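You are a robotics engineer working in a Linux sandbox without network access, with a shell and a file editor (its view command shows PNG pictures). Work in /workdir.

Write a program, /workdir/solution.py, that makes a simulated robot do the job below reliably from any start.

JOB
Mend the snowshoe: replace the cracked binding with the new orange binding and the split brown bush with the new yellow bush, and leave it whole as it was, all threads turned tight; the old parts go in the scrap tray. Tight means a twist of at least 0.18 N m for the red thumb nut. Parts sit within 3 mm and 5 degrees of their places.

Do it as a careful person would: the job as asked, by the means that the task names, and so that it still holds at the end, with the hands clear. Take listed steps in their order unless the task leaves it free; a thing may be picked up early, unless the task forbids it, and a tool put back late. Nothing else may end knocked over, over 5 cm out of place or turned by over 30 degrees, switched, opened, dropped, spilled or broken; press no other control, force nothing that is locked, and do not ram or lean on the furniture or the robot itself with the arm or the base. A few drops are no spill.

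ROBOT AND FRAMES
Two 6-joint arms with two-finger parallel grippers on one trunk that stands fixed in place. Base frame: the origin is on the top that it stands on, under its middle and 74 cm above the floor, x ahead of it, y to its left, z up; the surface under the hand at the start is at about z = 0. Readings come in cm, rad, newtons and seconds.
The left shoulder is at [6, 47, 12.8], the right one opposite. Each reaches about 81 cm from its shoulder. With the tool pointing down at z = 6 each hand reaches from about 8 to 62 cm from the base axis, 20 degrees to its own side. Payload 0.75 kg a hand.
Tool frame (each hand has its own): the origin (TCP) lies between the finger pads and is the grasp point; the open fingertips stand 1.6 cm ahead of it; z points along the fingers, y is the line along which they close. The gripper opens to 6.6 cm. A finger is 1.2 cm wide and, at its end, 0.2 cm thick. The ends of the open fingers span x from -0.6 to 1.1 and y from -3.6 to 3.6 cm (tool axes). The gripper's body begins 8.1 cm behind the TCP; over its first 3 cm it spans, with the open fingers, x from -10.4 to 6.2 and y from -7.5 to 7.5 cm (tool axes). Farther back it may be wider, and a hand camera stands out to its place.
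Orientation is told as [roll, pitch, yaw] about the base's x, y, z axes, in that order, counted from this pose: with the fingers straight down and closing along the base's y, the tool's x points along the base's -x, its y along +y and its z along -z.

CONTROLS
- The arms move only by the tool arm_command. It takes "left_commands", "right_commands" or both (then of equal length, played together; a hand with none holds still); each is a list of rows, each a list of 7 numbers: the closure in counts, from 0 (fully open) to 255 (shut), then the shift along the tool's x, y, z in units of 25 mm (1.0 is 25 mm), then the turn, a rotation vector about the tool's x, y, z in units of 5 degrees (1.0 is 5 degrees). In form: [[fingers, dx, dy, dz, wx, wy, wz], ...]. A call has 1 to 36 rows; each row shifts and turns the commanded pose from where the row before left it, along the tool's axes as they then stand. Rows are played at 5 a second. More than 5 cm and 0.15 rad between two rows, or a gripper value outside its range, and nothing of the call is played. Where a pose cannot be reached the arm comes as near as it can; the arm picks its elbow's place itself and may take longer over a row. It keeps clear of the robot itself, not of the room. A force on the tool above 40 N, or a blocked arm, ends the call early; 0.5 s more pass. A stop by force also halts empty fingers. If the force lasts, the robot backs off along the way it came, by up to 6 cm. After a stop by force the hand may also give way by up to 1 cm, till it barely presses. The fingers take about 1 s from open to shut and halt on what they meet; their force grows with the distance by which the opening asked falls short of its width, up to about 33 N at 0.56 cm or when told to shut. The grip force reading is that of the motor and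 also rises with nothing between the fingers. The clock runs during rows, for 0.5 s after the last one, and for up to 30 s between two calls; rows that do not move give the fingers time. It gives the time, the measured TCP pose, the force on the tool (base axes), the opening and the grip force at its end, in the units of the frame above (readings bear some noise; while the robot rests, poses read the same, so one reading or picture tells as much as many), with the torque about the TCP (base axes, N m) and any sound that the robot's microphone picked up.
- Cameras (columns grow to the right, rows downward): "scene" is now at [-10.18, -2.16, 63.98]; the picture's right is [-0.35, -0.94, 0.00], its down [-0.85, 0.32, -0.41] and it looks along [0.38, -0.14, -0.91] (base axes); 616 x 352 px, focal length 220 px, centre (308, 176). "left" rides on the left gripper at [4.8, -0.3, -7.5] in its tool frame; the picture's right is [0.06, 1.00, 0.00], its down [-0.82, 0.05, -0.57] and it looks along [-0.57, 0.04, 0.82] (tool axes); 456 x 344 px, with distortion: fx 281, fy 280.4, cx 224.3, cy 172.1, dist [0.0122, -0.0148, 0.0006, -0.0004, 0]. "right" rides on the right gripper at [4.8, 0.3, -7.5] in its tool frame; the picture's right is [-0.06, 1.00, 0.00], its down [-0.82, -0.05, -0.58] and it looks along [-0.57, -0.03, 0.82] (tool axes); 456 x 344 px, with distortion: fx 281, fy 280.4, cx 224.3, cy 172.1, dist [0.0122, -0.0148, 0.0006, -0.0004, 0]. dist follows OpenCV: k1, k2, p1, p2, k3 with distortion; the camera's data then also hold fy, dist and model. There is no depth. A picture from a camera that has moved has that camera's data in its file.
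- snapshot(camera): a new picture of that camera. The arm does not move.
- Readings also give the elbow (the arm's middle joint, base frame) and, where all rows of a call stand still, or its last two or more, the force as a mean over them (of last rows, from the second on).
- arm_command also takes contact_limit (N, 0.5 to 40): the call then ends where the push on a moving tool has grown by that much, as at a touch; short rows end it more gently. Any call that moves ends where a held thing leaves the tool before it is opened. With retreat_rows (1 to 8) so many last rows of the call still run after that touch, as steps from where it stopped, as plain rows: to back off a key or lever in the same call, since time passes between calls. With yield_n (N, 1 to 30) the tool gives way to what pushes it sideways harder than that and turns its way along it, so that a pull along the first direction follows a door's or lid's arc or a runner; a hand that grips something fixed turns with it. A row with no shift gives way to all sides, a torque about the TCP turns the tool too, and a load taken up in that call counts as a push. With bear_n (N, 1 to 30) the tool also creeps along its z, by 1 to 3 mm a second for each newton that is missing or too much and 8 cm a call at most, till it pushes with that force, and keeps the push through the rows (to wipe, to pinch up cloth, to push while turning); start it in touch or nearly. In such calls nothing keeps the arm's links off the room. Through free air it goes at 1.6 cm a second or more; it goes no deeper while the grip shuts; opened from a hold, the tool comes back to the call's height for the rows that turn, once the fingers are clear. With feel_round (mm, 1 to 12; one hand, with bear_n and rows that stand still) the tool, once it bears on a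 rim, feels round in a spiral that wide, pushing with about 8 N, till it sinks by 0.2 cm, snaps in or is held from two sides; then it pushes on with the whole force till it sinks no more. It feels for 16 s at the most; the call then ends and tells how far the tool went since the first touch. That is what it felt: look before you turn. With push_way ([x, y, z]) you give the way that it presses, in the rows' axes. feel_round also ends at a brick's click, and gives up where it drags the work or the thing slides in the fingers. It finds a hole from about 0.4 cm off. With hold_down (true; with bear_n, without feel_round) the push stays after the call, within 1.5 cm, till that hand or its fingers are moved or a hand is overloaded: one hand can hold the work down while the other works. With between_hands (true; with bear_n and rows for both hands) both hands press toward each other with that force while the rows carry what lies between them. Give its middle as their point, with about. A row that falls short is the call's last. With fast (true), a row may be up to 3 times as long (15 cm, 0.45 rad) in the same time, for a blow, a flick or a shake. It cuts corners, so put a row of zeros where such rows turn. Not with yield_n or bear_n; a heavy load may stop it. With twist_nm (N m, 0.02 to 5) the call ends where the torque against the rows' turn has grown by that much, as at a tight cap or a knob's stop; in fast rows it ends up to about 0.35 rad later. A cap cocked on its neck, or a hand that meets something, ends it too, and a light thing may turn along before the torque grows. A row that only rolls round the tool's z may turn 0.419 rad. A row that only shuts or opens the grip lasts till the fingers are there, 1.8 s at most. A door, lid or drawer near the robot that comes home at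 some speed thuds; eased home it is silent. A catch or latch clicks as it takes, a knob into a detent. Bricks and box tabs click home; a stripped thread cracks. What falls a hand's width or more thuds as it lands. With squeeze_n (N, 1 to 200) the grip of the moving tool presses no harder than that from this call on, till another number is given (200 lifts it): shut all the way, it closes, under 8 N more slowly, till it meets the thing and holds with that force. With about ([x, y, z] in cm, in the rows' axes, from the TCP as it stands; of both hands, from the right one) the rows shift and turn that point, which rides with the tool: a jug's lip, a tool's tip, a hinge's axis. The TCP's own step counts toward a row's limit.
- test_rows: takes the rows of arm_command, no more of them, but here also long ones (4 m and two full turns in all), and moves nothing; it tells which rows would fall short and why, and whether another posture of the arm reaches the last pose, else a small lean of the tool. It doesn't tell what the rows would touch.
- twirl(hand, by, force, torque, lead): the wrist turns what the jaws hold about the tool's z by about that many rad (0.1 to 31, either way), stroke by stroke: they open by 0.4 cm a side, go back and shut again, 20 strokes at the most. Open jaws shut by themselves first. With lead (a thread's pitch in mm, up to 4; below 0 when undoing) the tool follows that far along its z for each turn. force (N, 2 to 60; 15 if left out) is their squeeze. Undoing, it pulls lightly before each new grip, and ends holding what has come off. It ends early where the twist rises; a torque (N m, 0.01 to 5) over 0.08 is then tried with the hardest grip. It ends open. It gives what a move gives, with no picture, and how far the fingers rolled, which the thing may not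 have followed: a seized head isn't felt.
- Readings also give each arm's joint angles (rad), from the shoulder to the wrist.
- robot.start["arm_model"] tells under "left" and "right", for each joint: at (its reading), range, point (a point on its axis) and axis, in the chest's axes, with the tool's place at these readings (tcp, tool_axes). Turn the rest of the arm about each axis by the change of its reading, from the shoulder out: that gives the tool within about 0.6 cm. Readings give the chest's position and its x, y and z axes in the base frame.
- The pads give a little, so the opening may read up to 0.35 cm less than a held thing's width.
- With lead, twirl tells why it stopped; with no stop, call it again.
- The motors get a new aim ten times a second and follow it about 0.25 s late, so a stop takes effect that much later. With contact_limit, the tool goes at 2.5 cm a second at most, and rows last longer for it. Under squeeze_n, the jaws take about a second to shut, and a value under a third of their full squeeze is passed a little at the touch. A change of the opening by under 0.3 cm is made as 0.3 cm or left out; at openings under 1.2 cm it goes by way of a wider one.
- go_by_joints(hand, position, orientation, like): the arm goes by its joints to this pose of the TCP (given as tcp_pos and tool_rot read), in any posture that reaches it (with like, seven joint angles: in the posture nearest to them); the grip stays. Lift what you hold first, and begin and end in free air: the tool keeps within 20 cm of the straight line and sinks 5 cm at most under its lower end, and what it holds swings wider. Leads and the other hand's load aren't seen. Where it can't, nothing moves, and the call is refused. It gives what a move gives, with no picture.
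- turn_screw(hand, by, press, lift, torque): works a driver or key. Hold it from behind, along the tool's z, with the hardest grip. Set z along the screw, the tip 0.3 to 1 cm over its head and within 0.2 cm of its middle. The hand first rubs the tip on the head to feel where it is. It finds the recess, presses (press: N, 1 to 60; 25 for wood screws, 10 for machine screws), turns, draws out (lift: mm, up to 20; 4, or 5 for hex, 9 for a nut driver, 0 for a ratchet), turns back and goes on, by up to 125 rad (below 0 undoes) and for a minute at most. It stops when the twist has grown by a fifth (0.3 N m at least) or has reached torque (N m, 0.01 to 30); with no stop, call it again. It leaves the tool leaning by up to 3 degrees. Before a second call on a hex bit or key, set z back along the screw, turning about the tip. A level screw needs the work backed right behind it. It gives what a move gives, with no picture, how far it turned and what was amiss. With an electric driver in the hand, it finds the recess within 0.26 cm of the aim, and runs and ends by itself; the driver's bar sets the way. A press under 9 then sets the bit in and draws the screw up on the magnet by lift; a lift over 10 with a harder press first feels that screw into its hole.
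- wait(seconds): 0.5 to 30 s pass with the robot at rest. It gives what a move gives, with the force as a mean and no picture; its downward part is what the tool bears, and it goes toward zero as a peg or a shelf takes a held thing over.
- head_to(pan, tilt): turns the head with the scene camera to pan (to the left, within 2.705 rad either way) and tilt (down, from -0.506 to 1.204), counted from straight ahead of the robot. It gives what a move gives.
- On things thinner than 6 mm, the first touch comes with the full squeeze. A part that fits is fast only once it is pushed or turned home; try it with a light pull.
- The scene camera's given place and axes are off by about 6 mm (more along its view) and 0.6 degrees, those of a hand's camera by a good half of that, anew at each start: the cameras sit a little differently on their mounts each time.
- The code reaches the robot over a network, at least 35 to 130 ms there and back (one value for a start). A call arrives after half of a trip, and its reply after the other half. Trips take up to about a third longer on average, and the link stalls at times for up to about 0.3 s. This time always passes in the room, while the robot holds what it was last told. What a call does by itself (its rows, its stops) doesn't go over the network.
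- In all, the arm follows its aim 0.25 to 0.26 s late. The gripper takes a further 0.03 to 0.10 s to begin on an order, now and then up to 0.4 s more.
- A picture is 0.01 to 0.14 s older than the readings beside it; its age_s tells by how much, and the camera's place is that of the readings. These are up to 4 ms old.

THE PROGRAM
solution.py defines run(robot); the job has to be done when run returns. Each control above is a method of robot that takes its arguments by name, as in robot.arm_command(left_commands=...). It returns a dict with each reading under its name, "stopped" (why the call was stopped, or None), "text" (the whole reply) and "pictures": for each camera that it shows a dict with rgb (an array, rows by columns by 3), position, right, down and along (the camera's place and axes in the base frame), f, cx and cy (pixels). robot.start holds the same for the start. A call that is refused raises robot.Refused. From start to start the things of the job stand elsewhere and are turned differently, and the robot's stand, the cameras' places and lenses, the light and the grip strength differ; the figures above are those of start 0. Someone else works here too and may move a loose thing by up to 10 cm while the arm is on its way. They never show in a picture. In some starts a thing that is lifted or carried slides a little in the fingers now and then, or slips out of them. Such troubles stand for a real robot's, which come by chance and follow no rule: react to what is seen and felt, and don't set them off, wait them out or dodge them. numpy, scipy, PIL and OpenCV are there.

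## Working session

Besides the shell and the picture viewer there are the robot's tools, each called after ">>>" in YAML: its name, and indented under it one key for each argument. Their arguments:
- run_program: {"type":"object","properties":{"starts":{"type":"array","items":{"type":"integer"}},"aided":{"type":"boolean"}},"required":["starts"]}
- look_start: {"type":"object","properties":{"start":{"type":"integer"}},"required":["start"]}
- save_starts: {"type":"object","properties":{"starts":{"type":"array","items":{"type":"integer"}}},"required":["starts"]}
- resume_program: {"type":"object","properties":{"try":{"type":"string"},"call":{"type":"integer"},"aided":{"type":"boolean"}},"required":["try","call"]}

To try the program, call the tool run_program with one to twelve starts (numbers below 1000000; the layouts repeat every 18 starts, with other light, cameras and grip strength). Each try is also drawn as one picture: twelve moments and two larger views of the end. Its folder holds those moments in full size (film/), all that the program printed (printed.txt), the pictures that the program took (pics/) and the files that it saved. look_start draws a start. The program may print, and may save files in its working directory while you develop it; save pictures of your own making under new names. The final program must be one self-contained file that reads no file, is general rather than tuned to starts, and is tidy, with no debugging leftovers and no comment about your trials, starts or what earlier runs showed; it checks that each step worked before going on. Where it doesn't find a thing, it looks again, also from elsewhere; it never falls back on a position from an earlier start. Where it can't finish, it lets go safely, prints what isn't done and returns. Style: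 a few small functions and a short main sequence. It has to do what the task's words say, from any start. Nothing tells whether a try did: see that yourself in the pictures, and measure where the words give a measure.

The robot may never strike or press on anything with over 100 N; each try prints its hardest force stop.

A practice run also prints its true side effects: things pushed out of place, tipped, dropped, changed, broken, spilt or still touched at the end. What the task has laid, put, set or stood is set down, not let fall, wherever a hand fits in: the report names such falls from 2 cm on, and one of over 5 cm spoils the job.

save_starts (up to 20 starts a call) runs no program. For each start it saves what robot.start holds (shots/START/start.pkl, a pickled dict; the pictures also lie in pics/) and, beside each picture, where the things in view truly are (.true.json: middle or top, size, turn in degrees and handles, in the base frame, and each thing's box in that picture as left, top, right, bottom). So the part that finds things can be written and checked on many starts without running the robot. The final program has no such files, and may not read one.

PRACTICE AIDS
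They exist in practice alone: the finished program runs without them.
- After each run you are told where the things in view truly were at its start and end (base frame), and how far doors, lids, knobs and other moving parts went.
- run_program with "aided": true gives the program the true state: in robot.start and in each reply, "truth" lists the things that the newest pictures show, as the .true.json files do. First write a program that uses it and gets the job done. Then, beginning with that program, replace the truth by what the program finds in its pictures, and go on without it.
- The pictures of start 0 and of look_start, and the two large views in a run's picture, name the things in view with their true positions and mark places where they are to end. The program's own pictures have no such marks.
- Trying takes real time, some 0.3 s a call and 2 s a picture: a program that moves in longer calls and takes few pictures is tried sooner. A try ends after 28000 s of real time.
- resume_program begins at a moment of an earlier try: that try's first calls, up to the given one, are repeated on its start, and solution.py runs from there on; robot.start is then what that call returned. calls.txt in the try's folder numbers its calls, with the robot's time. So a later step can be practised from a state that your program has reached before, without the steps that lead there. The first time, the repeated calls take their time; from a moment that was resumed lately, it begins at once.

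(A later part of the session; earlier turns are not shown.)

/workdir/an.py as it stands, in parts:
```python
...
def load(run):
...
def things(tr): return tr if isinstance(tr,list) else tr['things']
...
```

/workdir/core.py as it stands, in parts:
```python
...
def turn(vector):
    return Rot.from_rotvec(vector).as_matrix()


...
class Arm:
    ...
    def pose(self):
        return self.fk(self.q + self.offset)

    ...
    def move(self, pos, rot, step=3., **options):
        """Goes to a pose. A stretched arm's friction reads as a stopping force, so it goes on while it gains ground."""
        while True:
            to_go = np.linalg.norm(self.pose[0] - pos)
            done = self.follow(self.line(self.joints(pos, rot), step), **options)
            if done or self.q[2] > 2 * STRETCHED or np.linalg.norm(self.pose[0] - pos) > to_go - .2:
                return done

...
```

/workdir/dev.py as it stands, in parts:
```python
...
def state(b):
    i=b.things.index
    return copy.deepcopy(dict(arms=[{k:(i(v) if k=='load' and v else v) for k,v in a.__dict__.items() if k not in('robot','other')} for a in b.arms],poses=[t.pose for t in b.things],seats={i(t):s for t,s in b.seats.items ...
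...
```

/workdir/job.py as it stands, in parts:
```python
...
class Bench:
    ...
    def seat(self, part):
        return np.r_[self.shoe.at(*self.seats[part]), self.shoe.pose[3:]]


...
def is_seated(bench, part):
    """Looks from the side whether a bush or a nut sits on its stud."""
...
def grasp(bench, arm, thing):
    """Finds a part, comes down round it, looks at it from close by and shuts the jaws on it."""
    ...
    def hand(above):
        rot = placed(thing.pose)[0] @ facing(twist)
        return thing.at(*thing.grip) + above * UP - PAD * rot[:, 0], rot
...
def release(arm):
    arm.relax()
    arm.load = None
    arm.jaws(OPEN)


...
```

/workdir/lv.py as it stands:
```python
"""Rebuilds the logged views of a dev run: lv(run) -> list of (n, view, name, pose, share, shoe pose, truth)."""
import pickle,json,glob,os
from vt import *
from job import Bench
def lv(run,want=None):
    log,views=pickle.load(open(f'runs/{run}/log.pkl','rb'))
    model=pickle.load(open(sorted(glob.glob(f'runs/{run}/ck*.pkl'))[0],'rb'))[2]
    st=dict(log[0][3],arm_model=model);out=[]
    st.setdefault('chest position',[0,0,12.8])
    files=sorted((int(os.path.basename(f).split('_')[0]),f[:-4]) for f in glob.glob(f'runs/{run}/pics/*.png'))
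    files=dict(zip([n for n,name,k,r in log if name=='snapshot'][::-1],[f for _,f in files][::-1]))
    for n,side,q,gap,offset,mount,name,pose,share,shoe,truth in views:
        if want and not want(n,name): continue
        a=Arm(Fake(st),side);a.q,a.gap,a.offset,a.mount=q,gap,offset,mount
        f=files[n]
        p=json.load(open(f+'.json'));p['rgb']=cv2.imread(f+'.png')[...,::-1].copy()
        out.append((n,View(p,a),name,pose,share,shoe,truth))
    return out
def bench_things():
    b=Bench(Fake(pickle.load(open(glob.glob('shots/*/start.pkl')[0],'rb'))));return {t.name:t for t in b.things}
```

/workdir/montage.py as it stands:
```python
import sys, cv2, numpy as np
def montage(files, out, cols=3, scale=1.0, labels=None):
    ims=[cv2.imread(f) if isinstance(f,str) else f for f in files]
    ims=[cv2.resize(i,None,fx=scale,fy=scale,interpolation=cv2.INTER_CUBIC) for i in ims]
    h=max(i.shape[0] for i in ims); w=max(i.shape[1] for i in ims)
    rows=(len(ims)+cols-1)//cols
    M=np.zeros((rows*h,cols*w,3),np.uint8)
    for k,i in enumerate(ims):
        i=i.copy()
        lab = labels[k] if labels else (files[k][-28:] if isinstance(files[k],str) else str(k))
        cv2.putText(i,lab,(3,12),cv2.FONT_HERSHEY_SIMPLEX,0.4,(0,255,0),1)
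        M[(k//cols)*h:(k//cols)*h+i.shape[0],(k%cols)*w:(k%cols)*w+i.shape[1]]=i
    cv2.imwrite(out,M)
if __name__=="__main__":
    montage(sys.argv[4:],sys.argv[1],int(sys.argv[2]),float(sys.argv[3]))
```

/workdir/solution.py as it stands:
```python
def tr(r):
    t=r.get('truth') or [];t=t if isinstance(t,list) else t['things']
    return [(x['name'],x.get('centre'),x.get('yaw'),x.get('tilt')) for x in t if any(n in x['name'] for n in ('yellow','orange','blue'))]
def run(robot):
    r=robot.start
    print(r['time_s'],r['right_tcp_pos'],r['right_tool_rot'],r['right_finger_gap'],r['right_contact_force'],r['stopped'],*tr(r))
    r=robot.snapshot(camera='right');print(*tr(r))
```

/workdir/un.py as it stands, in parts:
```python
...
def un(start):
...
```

>>> resume_program:
  try: "060_start326"
  call: 353
  aided: true

```text
start 326: the program ran to its end; ended at 641 s after 1 calls; force stops 0; side effects: snowshoe is still touched; bush is still touched; picture: runs/066_start326/film.png
truly, at the start (base frame, cm): orange binding middle [26.5, -58.2, 2.7], turned -52.0 degrees; new yellow bush middle [22.4, -24.6, 0.6], turned -171.0 degrees; red thumb nut middle [42.8, -19.5, 4.4], turned -90.0 degrees; red thumb nut middle [31.2, -19.5, 4.4], turned -90.0 degrees; cracked binding middle [37.0, -16.0, 4.7], turned -90.0 degrees; split brown bush middle [31.2, -19.5, 3.1], turned -90.0 degrees; scrap tray top [31.0, 22.2, 0.4], turned -83.0 degrees; scrap tray middle [31.0, 22.2, 1.8], turned -83.0 degrees; blue snowshoe middle [37.0, -14.9, 2.5], turned -90.0 degrees
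truly, at the end (base frame, cm): orange binding middle [37.3, -16.4, 4.7], turned -90.0 degrees; yellow bush middle [26.5, -35.6, 0.6], turned -86.0 degrees; new yellow bush middle [31.3, -20.0, 5.6], turned -171.0 degrees; red thumb nut middle [16.4, -26.6, 0.8], turned -180.0 degrees; red thumb nut middle [22.3, -30.8, 0.8], turned -177.0 degrees; cracked binding middle [31.1, 22.3, 3.1], turned -174.0 degrees; split brown bush middle [37.3, 16.9, 1.0], turned -173.0 degrees; scrap tray top [31.0, 22.2, 0.4], turned -83.0 degrees; blue snowshoe middle [37.2, -15.3, 2.5], turned -90.0 degrees; scrap tray middle [31.0, 22.2, 1.8], turned -83.0 degrees; snowshoe leaflet middle [63.5, -15.1, 13.3], turned -95.0 degrees
640.7 [31.2, -19.34, 6.72] [0.024, -0.04, -0.019] 2.03 [2.3, 1.3, 6.3] None ('orange binding', [37.3, -16.4, 4.7], -90.0, 0) ('new yellow bush', [31.3, -20.0, 5.6], -171.0, 0) ('blue snowshoe', [37.2, -15.3, 2.5], -90.0, 0)
('orange binding', [37.3, -16.4, 4.7], -90.0, 0) ('new yellow bush', [31.3, -20.0, 5.6], -171.0, 0) ('blue snowshoe', [37.2, -15.3, 2.5], -90.0, 0)
```

>>> resume_program:
  try: "060_start326"
  call: 356
  aided: true

```text
start 326: the program ran to its end; ended at 645 s after 1 calls; force stops 0; side effects: snowshoe is still touched; bush is still touched; picture: runs/067_start326/film.png
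truly, at the start (base frame, cm): orange binding middle [26.5, -58.2, 2.7], turned -52.0 degrees; new yellow bush middle [22.4, -24.6, 0.6], turned -171.0 degrees; red thumb nut middle [42.8, -19.5, 4.4], turned -90.0 degrees; red thumb nut middle [31.2, -19.5, 4.4], turned -90.0 degrees; cracked binding middle [37.0, -16.0, 4.7], turned -90.0 degrees; split brown bush middle [31.2, -19.5, 3.1], turned -90.0 degrees; scrap tray top [31.0, 22.2, 0.4], turned -83.0 degrees; scrap tray middle [31.0, 22.2, 1.8], turned -83.0 degrees; blue snowshoe middle [37.0, -14.9, 2.5], turned -90.0 degrees
truly, at the end (base frame, cm): orange binding middle [37.3, -16.4, 4.7], turned -90.0 degrees; yellow bush middle [26.5, -35.6, 0.6], turned -86.0 degrees; new yellow bush middle [31.2, -20.0, 5.2], turned -157.0 degrees; red thumb nut middle [16.4, -26.6, 0.8], turned -180.0 degrees; red thumb nut middle [22.3, -30.8, 0.8], turned -177.0 degrees; cracked binding middle [31.1, 22.3, 3.1], turned -174.0 degrees; split brown bush middle [37.3, 16.9, 1.0], turned -173.0 degrees; scrap tray top [31.0, 22.2, 0.4], turned -83.0 degrees; blue snowshoe middle [37.2, -15.3, 2.5], turned -90.0 degrees; scrap tray middle [31.0, 22.2, 1.8], turned -83.0 degrees; snowshoe leaflet middle [63.5, -15.1, 13.3], turned -95.0 degrees
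645.2 [31.11, -19.34, 5.94] [0.024, -0.03, -0.014] 1.91 [-1.3, 0.9, 5.5] None ('orange binding', [37.3, -16.4, 4.7], -90.0, 0) ('yellow bush', [26.5, -35.6, 0.6], -86.0, 0) ('new yellow bush', [31.2, -20.0, 5.2], -157.0, 17) ('blue snowshoe', [37.2, -15.3, 2.5], -90.0, 0)
('orange binding', [37.3, -16.4, 4.7], -90.0, 0) ('yellow bush', [26.5, -35.6, 0.6], -86.0, 0) ('new yellow bush', [31.2, -20.0, 5.2], -157.0, 17) ('blue snowshoe', [37.2, -15.3, 2.5], -90.0, 0)
```

>>> resume_program:
  try: "060_start326"
  call: 364
  aided: true

```text
start 326: the program ran to its end; ended at 657 s after 1 calls; force stops 0; side effects: snowshoe is still touched; bush is still touched; picture: runs/068_start326/film.png
truly, at the start (base frame, cm): orange binding middle [26.5, -58.2, 2.7], turned -52.0 degrees; new yellow bush middle [22.4, -24.6, 0.6], turned -171.0 degrees; red thumb nut middle [42.8, -19.5, 4.4], turned -90.0 degrees; red thumb nut middle [31.2, -19.5, 4.4], turned -90.0 degrees; cracked binding middle [37.0, -16.0, 4.7], turned -90.0 degrees; split brown bush middle [31.2, -19.5, 3.1], turned -90.0 degrees; scrap tray top [31.0, 22.2, 0.4], turned -83.0 degrees; scrap tray middle [31.0, 22.2, 1.8], turned -83.0 degrees; blue snowshoe middle [37.0, -14.9, 2.5], turned -90.0 degrees
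truly, at the end (base frame, cm): orange binding middle [37.3, -16.5, 4.7], turned -90.0 degrees; yellow bush middle [26.5, -35.6, 0.6], turned -86.0 degrees; new yellow bush middle [30.7, -19.9, 5.4], turned -157.0 degrees; red thumb nut middle [16.4, -26.6, 0.8], turned -180.0 degrees; red thumb nut middle [22.3, -30.8, 0.8], turned -177.0 degrees; cracked binding middle [31.1, 22.3, 3.1], turned -174.0 degrees; split brown bush middle [37.3, 16.9, 1.0], turned -173.0 degrees; scrap tray top [31.0, 22.2, 0.4], turned -83.0 degrees; blue snowshoe middle [37.2, -15.3, 2.5], turned -90.0 degrees; scrap tray middle [31.0, 22.2, 1.8], turned -83.0 degrees; snowshoe leaflet middle [63.5, -15.1, 13.3], turned -95.0 degrees
656.8 [30.61, -19.25, 6.16] [0.01, -0.042, -0.011] 1.99 [1.1, 2.1, 2.9] None ('orange binding', [37.3, -16.5, 4.7], -90.0, 0) ('yellow bush', [26.5, -35.6, 0.6], -86.0, 0) ('new yellow bush', [30.7, -19.9, 5.4], -157.0, 14) ('blue snowshoe', [37.2, -15.3, 2.5], -90.0, 0)
('orange binding', [37.3, -16.5, 4.7], -90.0, 0) ('yellow bush', [26.5, -35.6, 0.6], -86.0, 0) ('new yellow bush', [30.7, -19.9, 5.4], -157.0, 14) ('blue snowshoe', [37.2, -15.3, 2.5], -90.0, 0)
```

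>>> resume_program:
  try: "060_start326"
  call: 365
  aided: true

```text
start 326: the program ran to its end; ended at 659 s after 1 calls; force stops 0; side effects: snowshoe is still touched; bush is still touched; picture: runs/069_start326/film.png
truly, at the start (base frame, cm): orange binding middle [26.5, -58.2, 2.7], turned -52.0 degrees; new yellow bush middle [22.4, -24.6, 0.6], turned -171.0 degrees; red thumb nut middle [42.8, -19.5, 4.4], turned -90.0 degrees; red thumb nut middle [31.2, -19.5, 4.4], turned -90.0 degrees; cracked binding middle [37.0, -16.0, 4.7], turned -90.0 degrees; split brown bush middle [31.2, -19.5, 3.1], turned -90.0 degrees; scrap tray top [31.0, 22.2, 0.4], turned -83.0 degrees; scrap tray middle [31.0, 22.2, 1.8], turned -83.0 degrees; blue snowshoe middle [37.0, -14.9, 2.5], turned -90.0 degrees
truly, at the end (base frame, cm): orange binding middle [37.3, -16.5, 4.7], turned -90.0 degrees; yellow bush middle [26.5, -35.6, 0.6], turned -86.0 degrees; new yellow bush middle [30.2, -19.8, 4.3], turned -140.0 degrees; red thumb nut middle [16.4, -26.6, 0.8], turned -180.0 degrees; red thumb nut middle [22.3, -30.8, 0.8], turned -177.0 degrees; cracked binding middle [31.1, 22.3, 3.1], turned -174.0 degrees; split brown bush middle [37.3, 16.9, 1.0], turned -173.0 degrees; scrap tray top [31.0, 22.2, 0.4], turned -83.0 degrees; blue snowshoe middle [37.2, -15.3, 2.5], turned -90.0 degrees; scrap tray middle [31.0, 22.2, 1.8], turned -83.0 degrees; snowshoe leaflet middle [63.5, -15.1, 13.3], turned -95.0 degrees
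659.1 [30.5, -19.09, 4.6] [0.01, -0.049, -0.014] 1.99 [0.4, 1.2, 10.6] None ('orange binding', [37.3, -16.5, 4.7], -90.0, 0) ('yellow bush', [26.5, -35.6, 0.6], -86.0, 0) ('new yellow bush', [30.2, -19.8, 4.3], -140.0, 59) ('blue snowshoe', [37.2, -15.3, 2.5], -90.0, 0)
('orange binding', [37.3, -16.5, 4.7], -90.0, 0) ('yellow bush', [26.5, -35.6, 0.6], -86.0, 0) ('new yellow bush', [30.2, -19.8, 4.3], -140.0, 59) ('blue snowshoe', [37.2, -15.3, 2.5], -90.0, 0)
```

>>> resume_program:
  try: "060_start326"
  call: 367
  aided: true

```text
start 326: the program ran to its end; ended at 661 s after 1 calls; force stops 0; side effects: snowshoe is still touched; picture: runs/070_start326/film.png
truly, at the start (base frame, cm): orange binding middle [26.5, -58.2, 2.7], turned -52.0 degrees; new yellow bush middle [22.4, -24.6, 0.6], turned -171.0 degrees; red thumb nut middle [42.8, -19.5, 4.4], turned -90.0 degrees; red thumb nut middle [31.2, -19.5, 4.4], turned -90.0 degrees; cracked binding middle [37.0, -16.0, 4.7], turned -90.0 degrees; split brown bush middle [31.2, -19.5, 3.1], turned -90.0 degrees; scrap tray top [31.0, 22.2, 0.4], turned -83.0 degrees; scrap tray middle [31.0, 22.2, 1.8], turned -83.0 degrees; blue snowshoe middle [37.0, -14.9, 2.5], turned -90.0 degrees
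truly, at the end (base frame, cm): orange binding middle [37.3, -16.5, 4.7], turned -90.0 degrees; yellow bush middle [26.5, -35.6, 0.6], turned -86.0 degrees; new yellow bush middle [23.5, -19.4, 1.0], turned -84.0 degrees; red thumb nut middle [16.4, -26.6, 0.8], turned -180.0 degrees; red thumb nut middle [22.3, -30.8, 0.8], turned -177.0 degrees; cracked binding middle [31.1, 22.3, 3.1], turned -174.0 degrees; split brown bush middle [37.3, 16.9, 1.0], turned -173.0 degrees; scrap tray top [31.0, 22.2, 0.4], turned -83.0 degrees; blue snowshoe middle [37.2, -15.3, 2.5], turned -90.0 degrees; scrap tray middle [31.0, 22.2, 1.8], turned -83.0 degrees; snowshoe leaflet middle [63.5, -15.1, 13.3], turned -95.0 degrees
661.1 [30.46, -19.04, 4.61] [0.01, -0.049, -0.016] 4.49 [4.3, 4.7, -1.6] None ('orange binding', [37.3, -16.5, 4.7], -90.0, 0) ('yellow bush', [26.5, -35.6, 0.6], -86.0, 0) ('new yellow bush', [23.5, -19.4, 1.0], -84.0, 90) ('blue snowshoe', [37.2, -15.3, 2.5], -90.0, 0)
('orange binding', [37.3, -16.5, 4.7], -90.0, 0) ('yellow bush', [26.5, -35.6, 0.6], -86.0, 0) ('new yellow bush', [23.5, -19.4, 1.0], -84.0, 90) ('blue snowshoe', [37.2, -15.3, 2.5], -90.0, 0)
```

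```bash
cd /workdir
cat > mkck.py <<'E'
"""checkpoint for an unaided run: mk(start,step,call,shoe xy,home xy,split x,{name:xy})"""
from un import *
import dev
def mk(run,start,step,n,shoe,home,split,loose,on,closure=(80,80)):
    b,view=un(start);st=pickle.load(open(f'shots/{start}/start.pkl','rb'))
    d=b.shoe.pose[:2]-home;b.home=b.shoe.pose.copy();b.shoe.pose[:2]=np.add(shoe,d);print('frame shift',d)
    b.seats[b.split_bush]=b.seats[b.new_bush]=(split,0,2.5);b.seats[b.old_bush]=(-split,0,2.5)
    b.mounted={b.things[i] for i in on}
    for t in b.mounted: t.pose=b.seat(t)
    for i,p in loose.items(): b.things[i].pose=np.r_[np.add(p[:2],d),0,0,0,p[2]]
    s=dev.state(b)
    for a,c in zip(s['arms'],closure):
        for k in list(a):
            if k not in('offset','mount'): del a[k]
        a['closure']=c
    pickle.dump((n,s,st['arm_model']),open(f'runs/{run}_start{start}/ck{step}.pkl','wb'))
if __name__=='__main__':
    # things: 0 shoe 1 tray 2 binding 3 cracked 4 new 5 old 6 split 7,8 nuts
    mk('060',327,6,369,(30.7,-4.4),(32,5.5),-5.8,{1:(44.5,47.5,0),3:(48,47.5,-1.6),6:(49.9,41.3,0),7:(15.8,-13.6,0),8:(9.4,-14.2,0)},[2,4,5])
    mk('060',326,5,370,(37.2,-19.9),(37,-19.5),-5.8,{1:(31,22.2,0),3:(34,22.3,-1.6),6:(37.3,16.9,0),7:(22.3,-30.8,0),8:(16.4,-26.6,0),5:(26.5,-35.6,.23),4:(31.4,-19.9,0)},[2])
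E
python3 mkck.py; cat > rel.py <<'E'
"""bush yaw against the binding right after it was let go on its stud"""
import glob,pickle,sys,numpy as np,re
for pre in sys.argv[1:]:
  for f in sorted(glob.glob(f'runs/{pre}*/log.pkl')):
    try: log=pickle.load(open(f,'rb'))[0]
    except Exception: continue
    seq=[]
    for n,c,k,r in log:
        tr=r.get('truth');tr=tr if isinstance(tr,list) or tr is None else tr['things']
        if not tr: continue
        s=[t for t in tr if 'snowshoe' in t['name'] and 'blue' in t['name']];b=[t for t in tr if t['name']=='yellow bush']
        if s and b:
            z=b[0]['centre'][2];st='seat' if abs(z-3.1)<.15 else 'table' if z<.7 else 'air'
            x=(st,int(b[0]['yaw']-s[0]['yaw']+180)%360-180)
            if st!='air' and (not seq or seq[-1][0]!=st or abs(seq[-1][1]-x[1])>1): seq.append(x)
    print(f[5:-8],' '.join(f'{a[0]}{b}' for a,b in seq))
E
python3 rel.py 043 045 056 057
```

```text
frame shift [0.44 0.18]
frame shift [-0.71 -0.25]
043_start114 s0 t13 s0 s5
043_start222 s0 t0 s-15
043_start226 s0 s2 t2 s-15
043_start230 s0 t0 s-13 s-18
043_start243 s0 t1 s-14
043_start244 s0 t1 t-1 s-22 s-59
043_start245 s0 t0 s-20 s16
043_start247 s0 s3 t3 s-10
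043_start249 s0 t0 s-13
043_start251 s0 t0 s-15
043_start253 s0 t1 s-14
043_start255 s0 s2 t2 s-13
045_start256 s0 s2 t3 t-4 s14 s10
045_start257 s0 s3 t2 s-11 s-16 t-16 s-16
045_start259 s0 t0 s-14
045_start260 s0 t1 s-13 t-13 s-43 s-45
056_start278 s0 t0
056_start285 s0 t1
056_start286 s0 t-19
056_start287 s0 t1
056_start288 s0 t-1
056_start289 s0 t-1
056_start290 s0 t1
056_start291 s0 t1
056_start292 s0 t1
056_start293 s0 t0
056_start294 s0 t0
056_start295 s0 t0
057_start286 s0 t-1
057_start296 s0 t2 t0 s-14
057_start297 s0 t0 s-14 s-16
057_start298 s0 t1 s-14
057_start299 s0 t0 s-17
057_start300 s0 t0 s-20 s-22
057_start301 s0 t0 s-14
057_start302 s0 t0 s-23
057_start303 s0 t0
057_start304 s0 t0
057_start305 s0 t0 s-13
057_start306 s0 t0 s-21
```

```bash
cd /workdir && cat > x1.py <<'E'
from dev import *
import job
def tell(b,R,tag):
    a=b.right;print(tag,hand(a),a.reply['right_contact_force'],*[(t['name'][:6],t['centre'],t['yaw'],t.get('tilt')) for t in R.truth if t['name'] in('yellow bush','blue snowshoe')])
def hard(b,R):
    a,t=b.right,b.old_bush
    print(job.is_seated(b,t));t.squeeze=200
    job.grasp(b,a,t);tell(b,R,'held');print(t.pose,b.seat(t))
    for i in range(6):
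        p,r=a.pose;a.move(p+.5*UP,r,.3,free=False);tell(b,R,'up')
E
printf "import sys; sys.path.insert(0,'/workdir')\nimport dev,x1\ndef run(robot): dev.go(robot,first=6,last=6,source='060_start327',prepare=lambda b,R:[setattr(a,'aim',a.q+a.lead(a.q,0)) for a in b.arms],extra=x1.hard)\n" > solution.py
```

```text
(no output)
```

>>> resume_program:
  try: "060_start327"
  call: 369
  aided: true

```text
start 327: the program ran to its end; ended at 727 s after 18 calls; force stops 0; side effects: snowshoe was pushed out of place; snowshoe is still touched; picture: runs/071_start327/film.png
truly, at the start (base frame, cm): orange binding middle [16.3, -28.3, 2.7], turned 68.0 degrees; yellow bush middle [37.8, 5.5, 3.1], turned -90.0 degrees; new yellow bush middle [44.9, -3.6, 0.6], turned 21.0 degrees; red thumb nut middle [37.8, 5.5, 4.4], turned -90.0 degrees; red thumb nut middle [26.2, 5.5, 4.4], turned -90.0 degrees; cracked binding middle [32.0, 9.0, 4.7], turned -90.0 degrees; split brown bush middle [26.2, 5.5, 3.1], turned -90.0 degrees; scrap tray top [44.5, 47.5, 0.4], turned -92.0 degrees; blue snowshoe middle [32.0, 10.1, 2.5], turned -90.0 degrees; snowshoe leaflet middle [60.9, 3.9, 13.3], turned -92.0 degrees; scrap tray middle [44.5, 47.5, 1.8], turned -92.0 degrees
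truly, at the end (base frame, cm): orange binding middle [31.9, -1.0, 4.7], turned -86.0 degrees; yellow bush middle [38.0, -4.8, 3.1], turned -122.0 degrees; new yellow bush middle [26.3, -4.7, 3.1], turned -156.0 degrees; red thumb nut middle [9.4, -14.2, 0.8], turned 179.0 degrees; red thumb nut middle [15.8, -13.6, 0.8], turned 166.0 degrees; cracked binding middle [44.7, 47.5, 3.1], turned 178.0 degrees; scrap tray top [44.5, 47.5, 0.4], turned -92.0 degrees; blue snowshoe middle [31.8, 0.1, 2.5], turned -87.0 degrees; snowshoe leaflet middle [60.9, 3.9, 13.3], turned -92.0 degrees; scrap tray middle [44.5, 47.5, 1.8], turned -92.0 degrees
False
held r [37.27 -4.87  4.54] tilt[0. 0.] q5=0.94 e=[  0 -20  -2  -1   0 -22] Fz=-0.3 Tz=-0.41 gap=2.12 [-2.4, -3.4, -0.3] ('yellow', [36.6, -5.1, 3.1], -125.0, 0) ('blue s', [30.7, 0.1, 2.5], -90.0, 0)
[36.96 -4.88  2.62  0.    0.   -0.  ] [36.9  -4.28  2.5   0.    0.   -0.  ]
up r [37.34 -4.87  4.88] tilt[ 0.1 -0.2] q5=0.95 e=[  0 -47  -7   3   4 -28] Fz=-8.5 Tz=-0.48 gap=2.12 [8.5, 10.9, -8.5] ('yellow', [36.8, -5.1, 3.3], -125.0, 0) ('blue s', [30.9, 0.1, 2.6], -90.0, 0)
up r [37.16 -4.67  5.41] tilt[ 0.  -0.3] q5=0.92 e=[0 0 0 0 0 0] Fz=-2.1 Tz=0.02 gap=0.0 [-4.3, -8.8, -2.1] ('yellow', [38.0, -4.7, 3.1], -122.0, 0) ('blue s', [31.8, 0.1, 2.5], -87.0, 0)
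up r [37.2  -4.64  6.69] tilt[0.5 0.4] q5=0.93 e=[  0 -25 -14   0   6  -1] Fz=-9.7 Tz=0.04 gap=0.0 [0.1, 0.2, -9.7] ('yellow', [38.0, -4.7, 3.1], -122.0, 0) ('blue s', [31.8, 0.1, 2.5], -87.0, 0)
up r [37.21 -4.57  7.95] tilt[1.  1.2] q5=0.92 e=[  1 -26 -13  -3   7   0] Fz=-8.6 Tz=0.0 gap=0.0 [0.3, 0.8, -8.6] ('yellow', [38.0, -4.7, 3.1], -122.0, 0) ('blue s', [31.8, 0.1, 2.5], -87.0, 0)
up r [37.25 -4.55  9.19] tilt[1.6 1.9] q5=0.93 e=[  0 -25 -15  -1   8  -2] Fz=-8.0 Tz=0.06 gap=0.0 [-0.2, 0.5, -8.0] ('yellow', [38.0, -4.7, 3.1], -122.0, 0) ('blue s', [31.8, 0.1, 2.5], -87.0, 0)
up r [37.26 -4.57 10.46] tilt[2.  2.7] q5=0.92 e=[  1 -24 -15  -3   7   1] Fz=-8.6 Tz=0.0 gap=0.0 [0.3, -0.5, -8.6] ('yellow', [38.0, -4.8, 3.1], -122.0, 0) ('blue s', [31.8, 0.1, 2.5], -87.0, 0)
done 387 726.8
```

```bash
cd /workdir && cat >> x1.py <<'E'
def twist(b,R):
    a,t=b.right,b.old_bush
    print(job.is_seated(b,t));t.squeeze=200
    job.grasp(b,a,t);tell(b,R,'held');s=b.seat(t)[:3];p0,r0=a.pose
    for i in range(12):
        Q=turn(UP*.5*(-1)**i);a.move(s+Q@(p0-s)+.12*(i+1)*UP,Q@r0,.3,free=False);tell(b,R,'tw')
        if a.gap<1: break
E
sed -i 's/x1.hard/x1.twist/' solution.py
```

```text
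(no output)
```

>>> resume_program:
  try: "060_start327"
  call: 369
  aided: true

```text
start 327: the program ran to its end; ended at 723 s after 15 calls; force stops 0; side effects: snowshoe was pushed out of place; snowshoe is still touched; picture: runs/072_start327/film.png
truly, at the start (base frame, cm): orange binding middle [16.3, -28.3, 2.7], turned 68.0 degrees; yellow bush middle [37.8, 5.5, 3.1], turned -90.0 degrees; new yellow bush middle [44.9, -3.6, 0.6], turned 21.0 degrees; red thumb nut middle [37.8, 5.5, 4.4], turned -90.0 degrees; red thumb nut middle [26.2, 5.5, 4.4], turned -90.0 degrees; cracked binding middle [32.0, 9.0, 4.7], turned -90.0 degrees; split brown bush middle [26.2, 5.5, 3.1], turned -90.0 degrees; scrap tray top [44.5, 47.5, 0.4], turned -92.0 degrees; blue snowshoe middle [32.0, 10.1, 2.5], turned -90.0 degrees; snowshoe leaflet middle [60.9, 3.9, 13.3], turned -92.0 degrees; scrap tray middle [44.5, 47.5, 1.8], turned -92.0 degrees
truly, at the end (base frame, cm): orange binding middle [29.6, -1.3, 4.7], turned -93.0 degrees; yellow bush middle [35.2, -5.7, 3.1], turned -129.0 degrees; new yellow bush middle [23.6, -4.3, 3.1], turned -163.0 degrees; red thumb nut middle [9.4, -14.2, 0.8], turned 179.0 degrees; red thumb nut middle [15.8, -13.6, 0.8], turned 166.0 degrees; cracked binding middle [44.7, 47.5, 3.1], turned 178.0 degrees; scrap tray top [44.5, 47.5, 0.4], turned -92.0 degrees; blue snowshoe middle [29.7, -0.2, 2.5], turned -94.0 degrees; snowshoe leaflet middle [60.9, 3.9, 13.3], turned -92.0 degrees; scrap tray middle [44.5, 47.5, 1.8], turned -92.0 degrees
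False
held r [37.29 -4.84  4.48] tilt[0.2 0.2] q5=0.94 e=[  1 -17  -9   2   8 -22] Fz=1.2 Tz=-0.32 gap=2.12 [10.5, 13.1, 1.2] ('yellow', [36.7, -5.0, 3.1], -125.0, 0) ('blue s', [30.8, 0.1, 2.5], -90.0, 0)
tw r [37.53 -4.75  4.52] tilt[0.  0.3] q5=0.42 e=[  0   6 -18   1   8  22] Fz=0.0 Tz=0.55 gap=2.06 [-10.9, -12.8, 0.0] ('yellow', [36.7, -5.2, 3.1], -125.0, 0) ('blue s', [30.8, 0.0, 2.5], -90.0, 0)
tw r [37.53 -4.95  4.84] tilt[0.8 0.3] q5=0.99 e=[0 0 0 0 0 0] Fz=-3.0 Tz=0.04 gap=0.0 [-4.6, -5.9, -3.0] ('yellow', [35.2, -5.7, 3.1], -129.0, 0) ('blue s', [29.7, -0.2, 2.5], -94.0, 0)
done 384 722.8
```

```bash
cd /workdir; cat seq.py; ls keep/326 | grep png | awk -F_ '$1>=395' | tr '\n' ' '; cat vt.py
```

```text
"""seq.py RUN first count [side]: montage of consecutive hand pictures"""
import glob,sys,cv2,numpy as np
f=sorted(glob.glob(f'runs/{sys.argv[1]}/pics/*right.png'),key=lambda p:int(p.split('/')[-1].split('_')[0]))
f=[p for p in f if int(p.split('/')[-1].split('_')[0])>=int(sys.argv[2])][:int(sys.argv[3])]
tiles=[]
for p in f:
    im=cv2.imread(p)[70:290,120:340].copy();cv2.putText(im,p.split('/')[-1].split('_')[0],(2,16),0,.6,(255,255,255),2);tiles.append(im)
tiles+=[0*tiles[0]]*(-len(tiles)%6)
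cv2.imwrite(sys.argv[4] if len(sys.argv)>4 else 'tmp.png',np.vstack([np.hstack(tiles[i:i+6]) for i in range(0,len(tiles),6)]))
397_right.png 402_right.png 405_right.png 410_right.png 416_right.png 419_right.png 421_right.png 423_right.png 428_right.png 435_right.png 441_right.png 447_right.png 450_right.png 452_right.png 455_right.png 457_right.png 461_right.png 469_right.png 473_right.png 479_right.png 483_right.png 485_right.png 492_right.png 501_right.png 511_right.png 519_right.png 527_right.png 536_right.png 544_right.png 560_right.png 564_right.png 566_right.png 568_right.png 570_right.png 572_right.png 574_right.png 576_right.png 580_right.png 587_right.png 601_right.png 603_right.png 607_right.png 612_right.png 614_right.png 618_right.png 623_right.png 626_right.png 630_right.png 635_right.png 637_right.png 641_right.png 650_right.png 652_right.png 654_right.png 658_right.png import pickle,glob,time
from vision import *
from devtools import things
from montage import montage
class Fake:
    def __init__(s,st):s.start=st
def load(run,arm_model=None):
    log=pickle.load(open(f'runs/{run}/log.pkl','rb'));st=log[0][2]
    if arm_model:st=dict(arm_model,**st)
    A={h:Arm(Fake(st),h) for h in('left','right')};V=[];T={}
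    for n,k,r in log:
        if n!='snapshot' and 'left_tcp_pos' in r:
            for a in A.values():a.read(r)
        now={}
        for t in things(r.get('truth',[])):
            if 'centre' in t:T.setdefault(t['name'],t);now.setdefault(t['name'],[]).append(t)
        if n=='snapshot':
            v=View(r['pictures'][k['camera']],A.get(k['camera']));v.truth=now;V.append(v)
    return A,V,T
def tpose(t,off=0,z=0):
    y=np.radians(t['yaw']+90);return np.r_[np.array(t['centre'][:2])-off*np.array([-np.sin(y),np.cos(y)]),z,0,0,y]
def draw(view,*ths,k=1,reach=2):
    im=cv2.resize(view.picture['rgb'][...,::-1],None,fx=k,fy=k,interpolation=cv2.INTER_CUBIC).copy()
    for t in ths:
        for u in view.project(np.concatenate([o[0] for o in t.outlines(view)]),t.pose):cv2.circle(im,tuple(np.int32((u+.5)*k)),0 if k<2 else 1,(255,0,255),-1)
        f=edges(t,view,reach);m=misfit(view,f,t.pose)
        for u,e in zip(f[1],m):cv2.circle(im,tuple(np.int32((u+.5)*k)),1,(0,255,0) if abs(e)<1 else (255,255,0),-1)
    return cv2.rotate(im,cv2.ROTATE_180) if view.arm else im
R17=[f'017_start{s}' for s in(2,3,6,8,10,11,12,14,16)]
np.set_printoptions(precision=2,suppress=True,linewidth=220)
```

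```bash
cd /workdir && python3 - <<'E'
import cv2,numpy as np
t=[]
for n in (397,402,405,410,566,568,570,572,574,576,580,587,601,603,607,612):
    im=cv2.imread(f'keep/326/{n}_right.png');im=cv2.resize(im,None,fx=.75,fy=.75,interpolation=cv2.INTER_AREA) if n>500 else cv2.resize(im[130:259,140:311],(342,258),interpolation=cv2.INTER_CUBIC)
    cv2.putText(im,str(n),(2,16),0,.6,(255,255,255),2);t.append(im)
cv2.imwrite('tmp.png',np.vstack([np.hstack(t[i:i+4]) for i in range(0,16,4)]))
E
```

```text
(no output)
```

View /workdir/tmp.png

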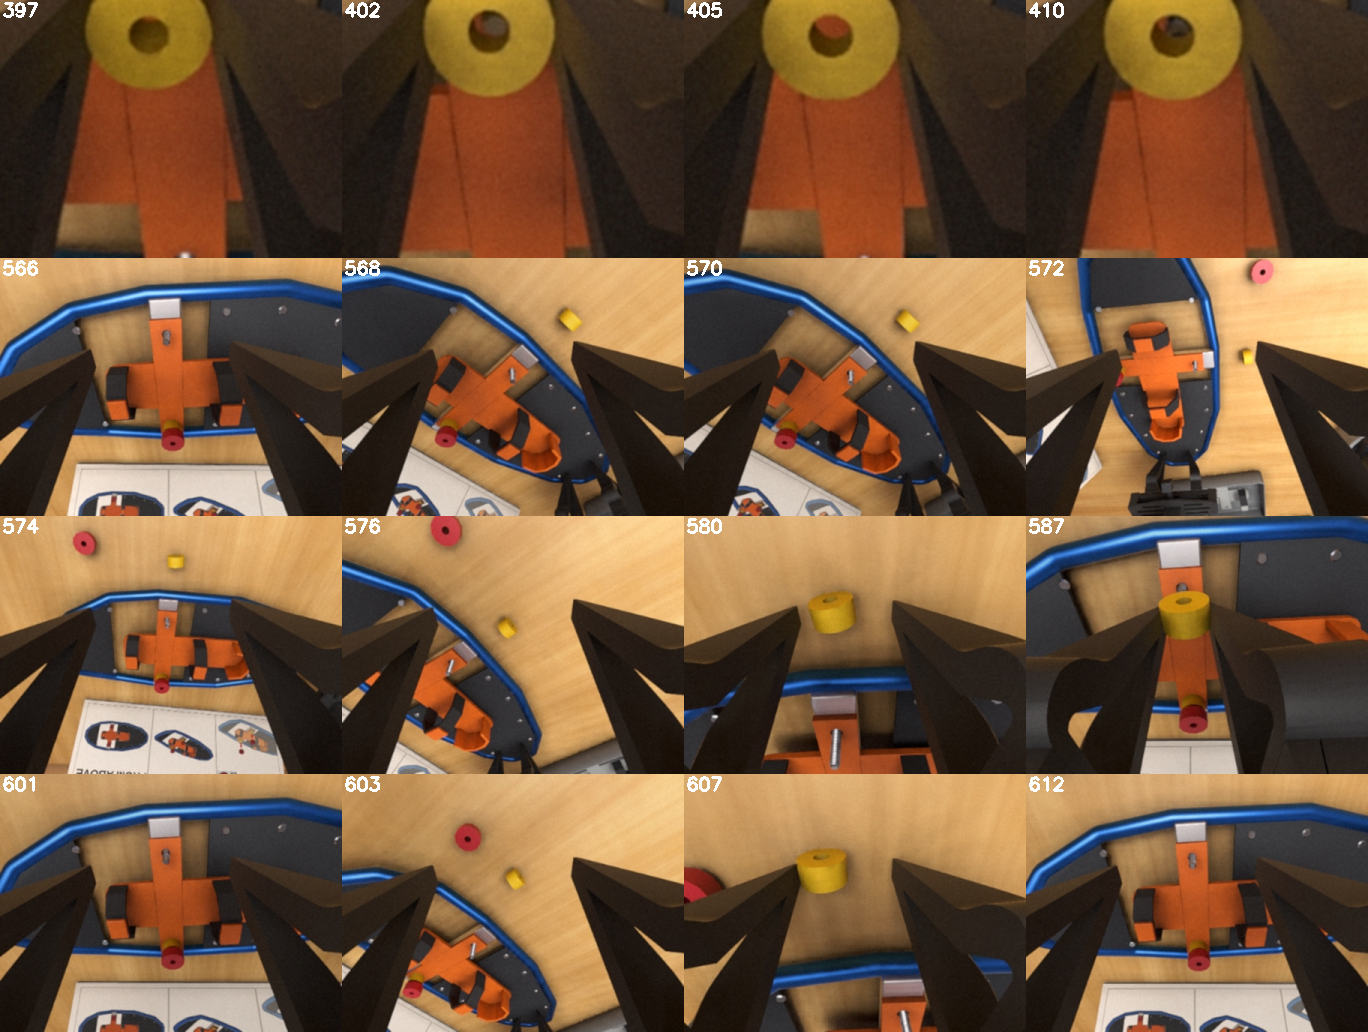

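```bash
cd /workdir && for r in 046 054 056 057 058 059 060; do echo $r $(ls runs/${r}_*/pics 2>/dev/null | grep -c png); done; ls fits | head -30; cat fv.py; cat replay.py; nproc
```

```text
046 1414
054 1330
056 915
057 1441
058 277
059 902
060 1388
056_start278.pkl
056_start285.pkl
056_start286.pkl
056_start287.pkl
056_start288.pkl
056_start289.pkl
056_start290.pkl
056_start291.pkl
056_start292.pkl
056_start293.pkl
056_start294.pkl
056_start295.pkl
057_start286.pkl
057_start296.pkl
057_start297.pkl
057_start298.pkl
057_start299.pkl
057_start300.pkl
057_start301.pkl
057_start302.pkl
057_start303.pkl
057_start304.pkl
057_start305.pkl
057_start306.pkl
"""fit variants on recorded fit calls"""
from lv import *
import vision,collections
from multiprocessing import Pool
def calls(f):
    st,C=pickle.load(open(f,'rb'));T=bench_things();cache={}
    for c in C:
        a=Arm(Fake(st),c['side']);a.q,a.gap,a.offset,a.mount=c['q'],c['gap'],c['offset'],c['mount']
        t=Thing('w',BUSH_WALL) if c['wall'] else T[c['name']]
        yield c,t,View(c['pic'],a)
def one(f):
    out=[]
    for c,t,v in calls(f):
        res=[]
        for k in(1,.5,.3):
            t.pose=c['start'].copy();s=fit(t,v,c['slack'],c['off']*k);res.append(np.r_[s,t.at(*t.grip)])
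        out.append((f[5:-4],c['n'],c['who'],c['name'],np.array(res),np.linalg.norm((c['end']-c['start'])[:3])))
    return out
if __name__=='__main__':
    with Pool(2) as p: O=sum(p.map(one,sorted(glob.glob('fits/*.pkl'))),[])
    pickle.dump(O,open('/tmp/fv.pkl','wb'))
    G=collections.defaultdict(list)
    for o in O: G[o[2],o[3]].append(o)
    for k,L in sorted(G.items()):
        R=np.array([o[4] for o in L]);print(k,len(L),'share min/med',R[:,0,0].min().round(2),np.median(R[:,0,0]).round(2),'shift med/max',np.round([np.median([o[5] for o in L]),max(o[5] for o in L)],2))
        for o in L:
            r=o[4];d=np.linalg.norm(r[:,1:]-r[0,1:],axis=1)
            if k[0] not in('calibrate','fit_any_way') and d.max()>.06: print('     ',o[0],o[1],r[:,0],d)
"""replay.py RUN: replays a logged dev run offline and saves every fit call's inputs to /tmp/fits/RUN.pkl"""
import sys,os,pickle,glob,json,cv2,copy,numpy as np
sys.path.insert(0,'/workdir')
run=sys.argv[1];D=f'/workdir/runs/{run}'
log,_=pickle.load(open(D+'/log.pkl','rb'));n0,s0,model=pickle.load(open(D+'/ck0.pkl','rb'))
files=sorted((int(os.path.basename(f).split('_')[0]),f[:-4]) for f in glob.glob(D+'/pics/*.png'))
files=dict(zip([n for n,name,k,r in log if name=='snapshot'][::-1],[f for _,f in files][::-1]))
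class Tape:
    class Refused(Exception):pass
    def __init__(s): s.i=0;s.start=dict(log[0][3],arm_model=model);s.start.setdefault('chest position',[0,0,12.8])
    def __getattr__(s,name):
        def f(**k):
            n,nm,kk,r=log[s.i];s.i+=1;assert nm==name,(n,nm,name);r=dict(r)
            if nm=='snapshot':
                p=json.load(open(files[n]+'.json'));p['rgb']=cv2.imread(files[n]+'.png')[...,::-1].copy();r['pictures']={k['camera']:p}
            return r
        return f
import dev,job,vision
tape=Tape();calls=[];fit=vision.fit
def spy(t,v,slack,off=.7):
    p=t.pose.copy();s=fit(t,v,slack,off);f=sys._getframe(1)
    while f.f_code.co_name=='g': f=f.f_back
    a=v.arm;calls.append(dict(n=tape.i,who=f.f_code.co_name,name=t.name,wall=t.shape is vision.BUSH_WALL,start=p,slack=slack,off=off,share=s,end=t.pose.copy(),pic=v.picture,side=a.side,q=v.q,gap=a.gap,offset=a.offset.copy(),mount=a.mount.copy(),truth=log[tape.i-1][3].get('truth')))
    return s
vision.fit=job.fit=spy
B=dev.Bench
def bench(R):
    b=B(R);dev.restore(b,s0);return b
dev.Bench=bench
os.makedirs(f'/tmp/rp/{run}',exist_ok=True);os.chdir(f'/tmp/rp/{run}')
dev.go(tape,**eval(f'dict({sys.argv[2]})'))
os.makedirs('/workdir/fits',exist_ok=True);pickle.dump((tape.start,calls),open(f'/workdir/fits/{run}.pkl','wb'))
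2
```

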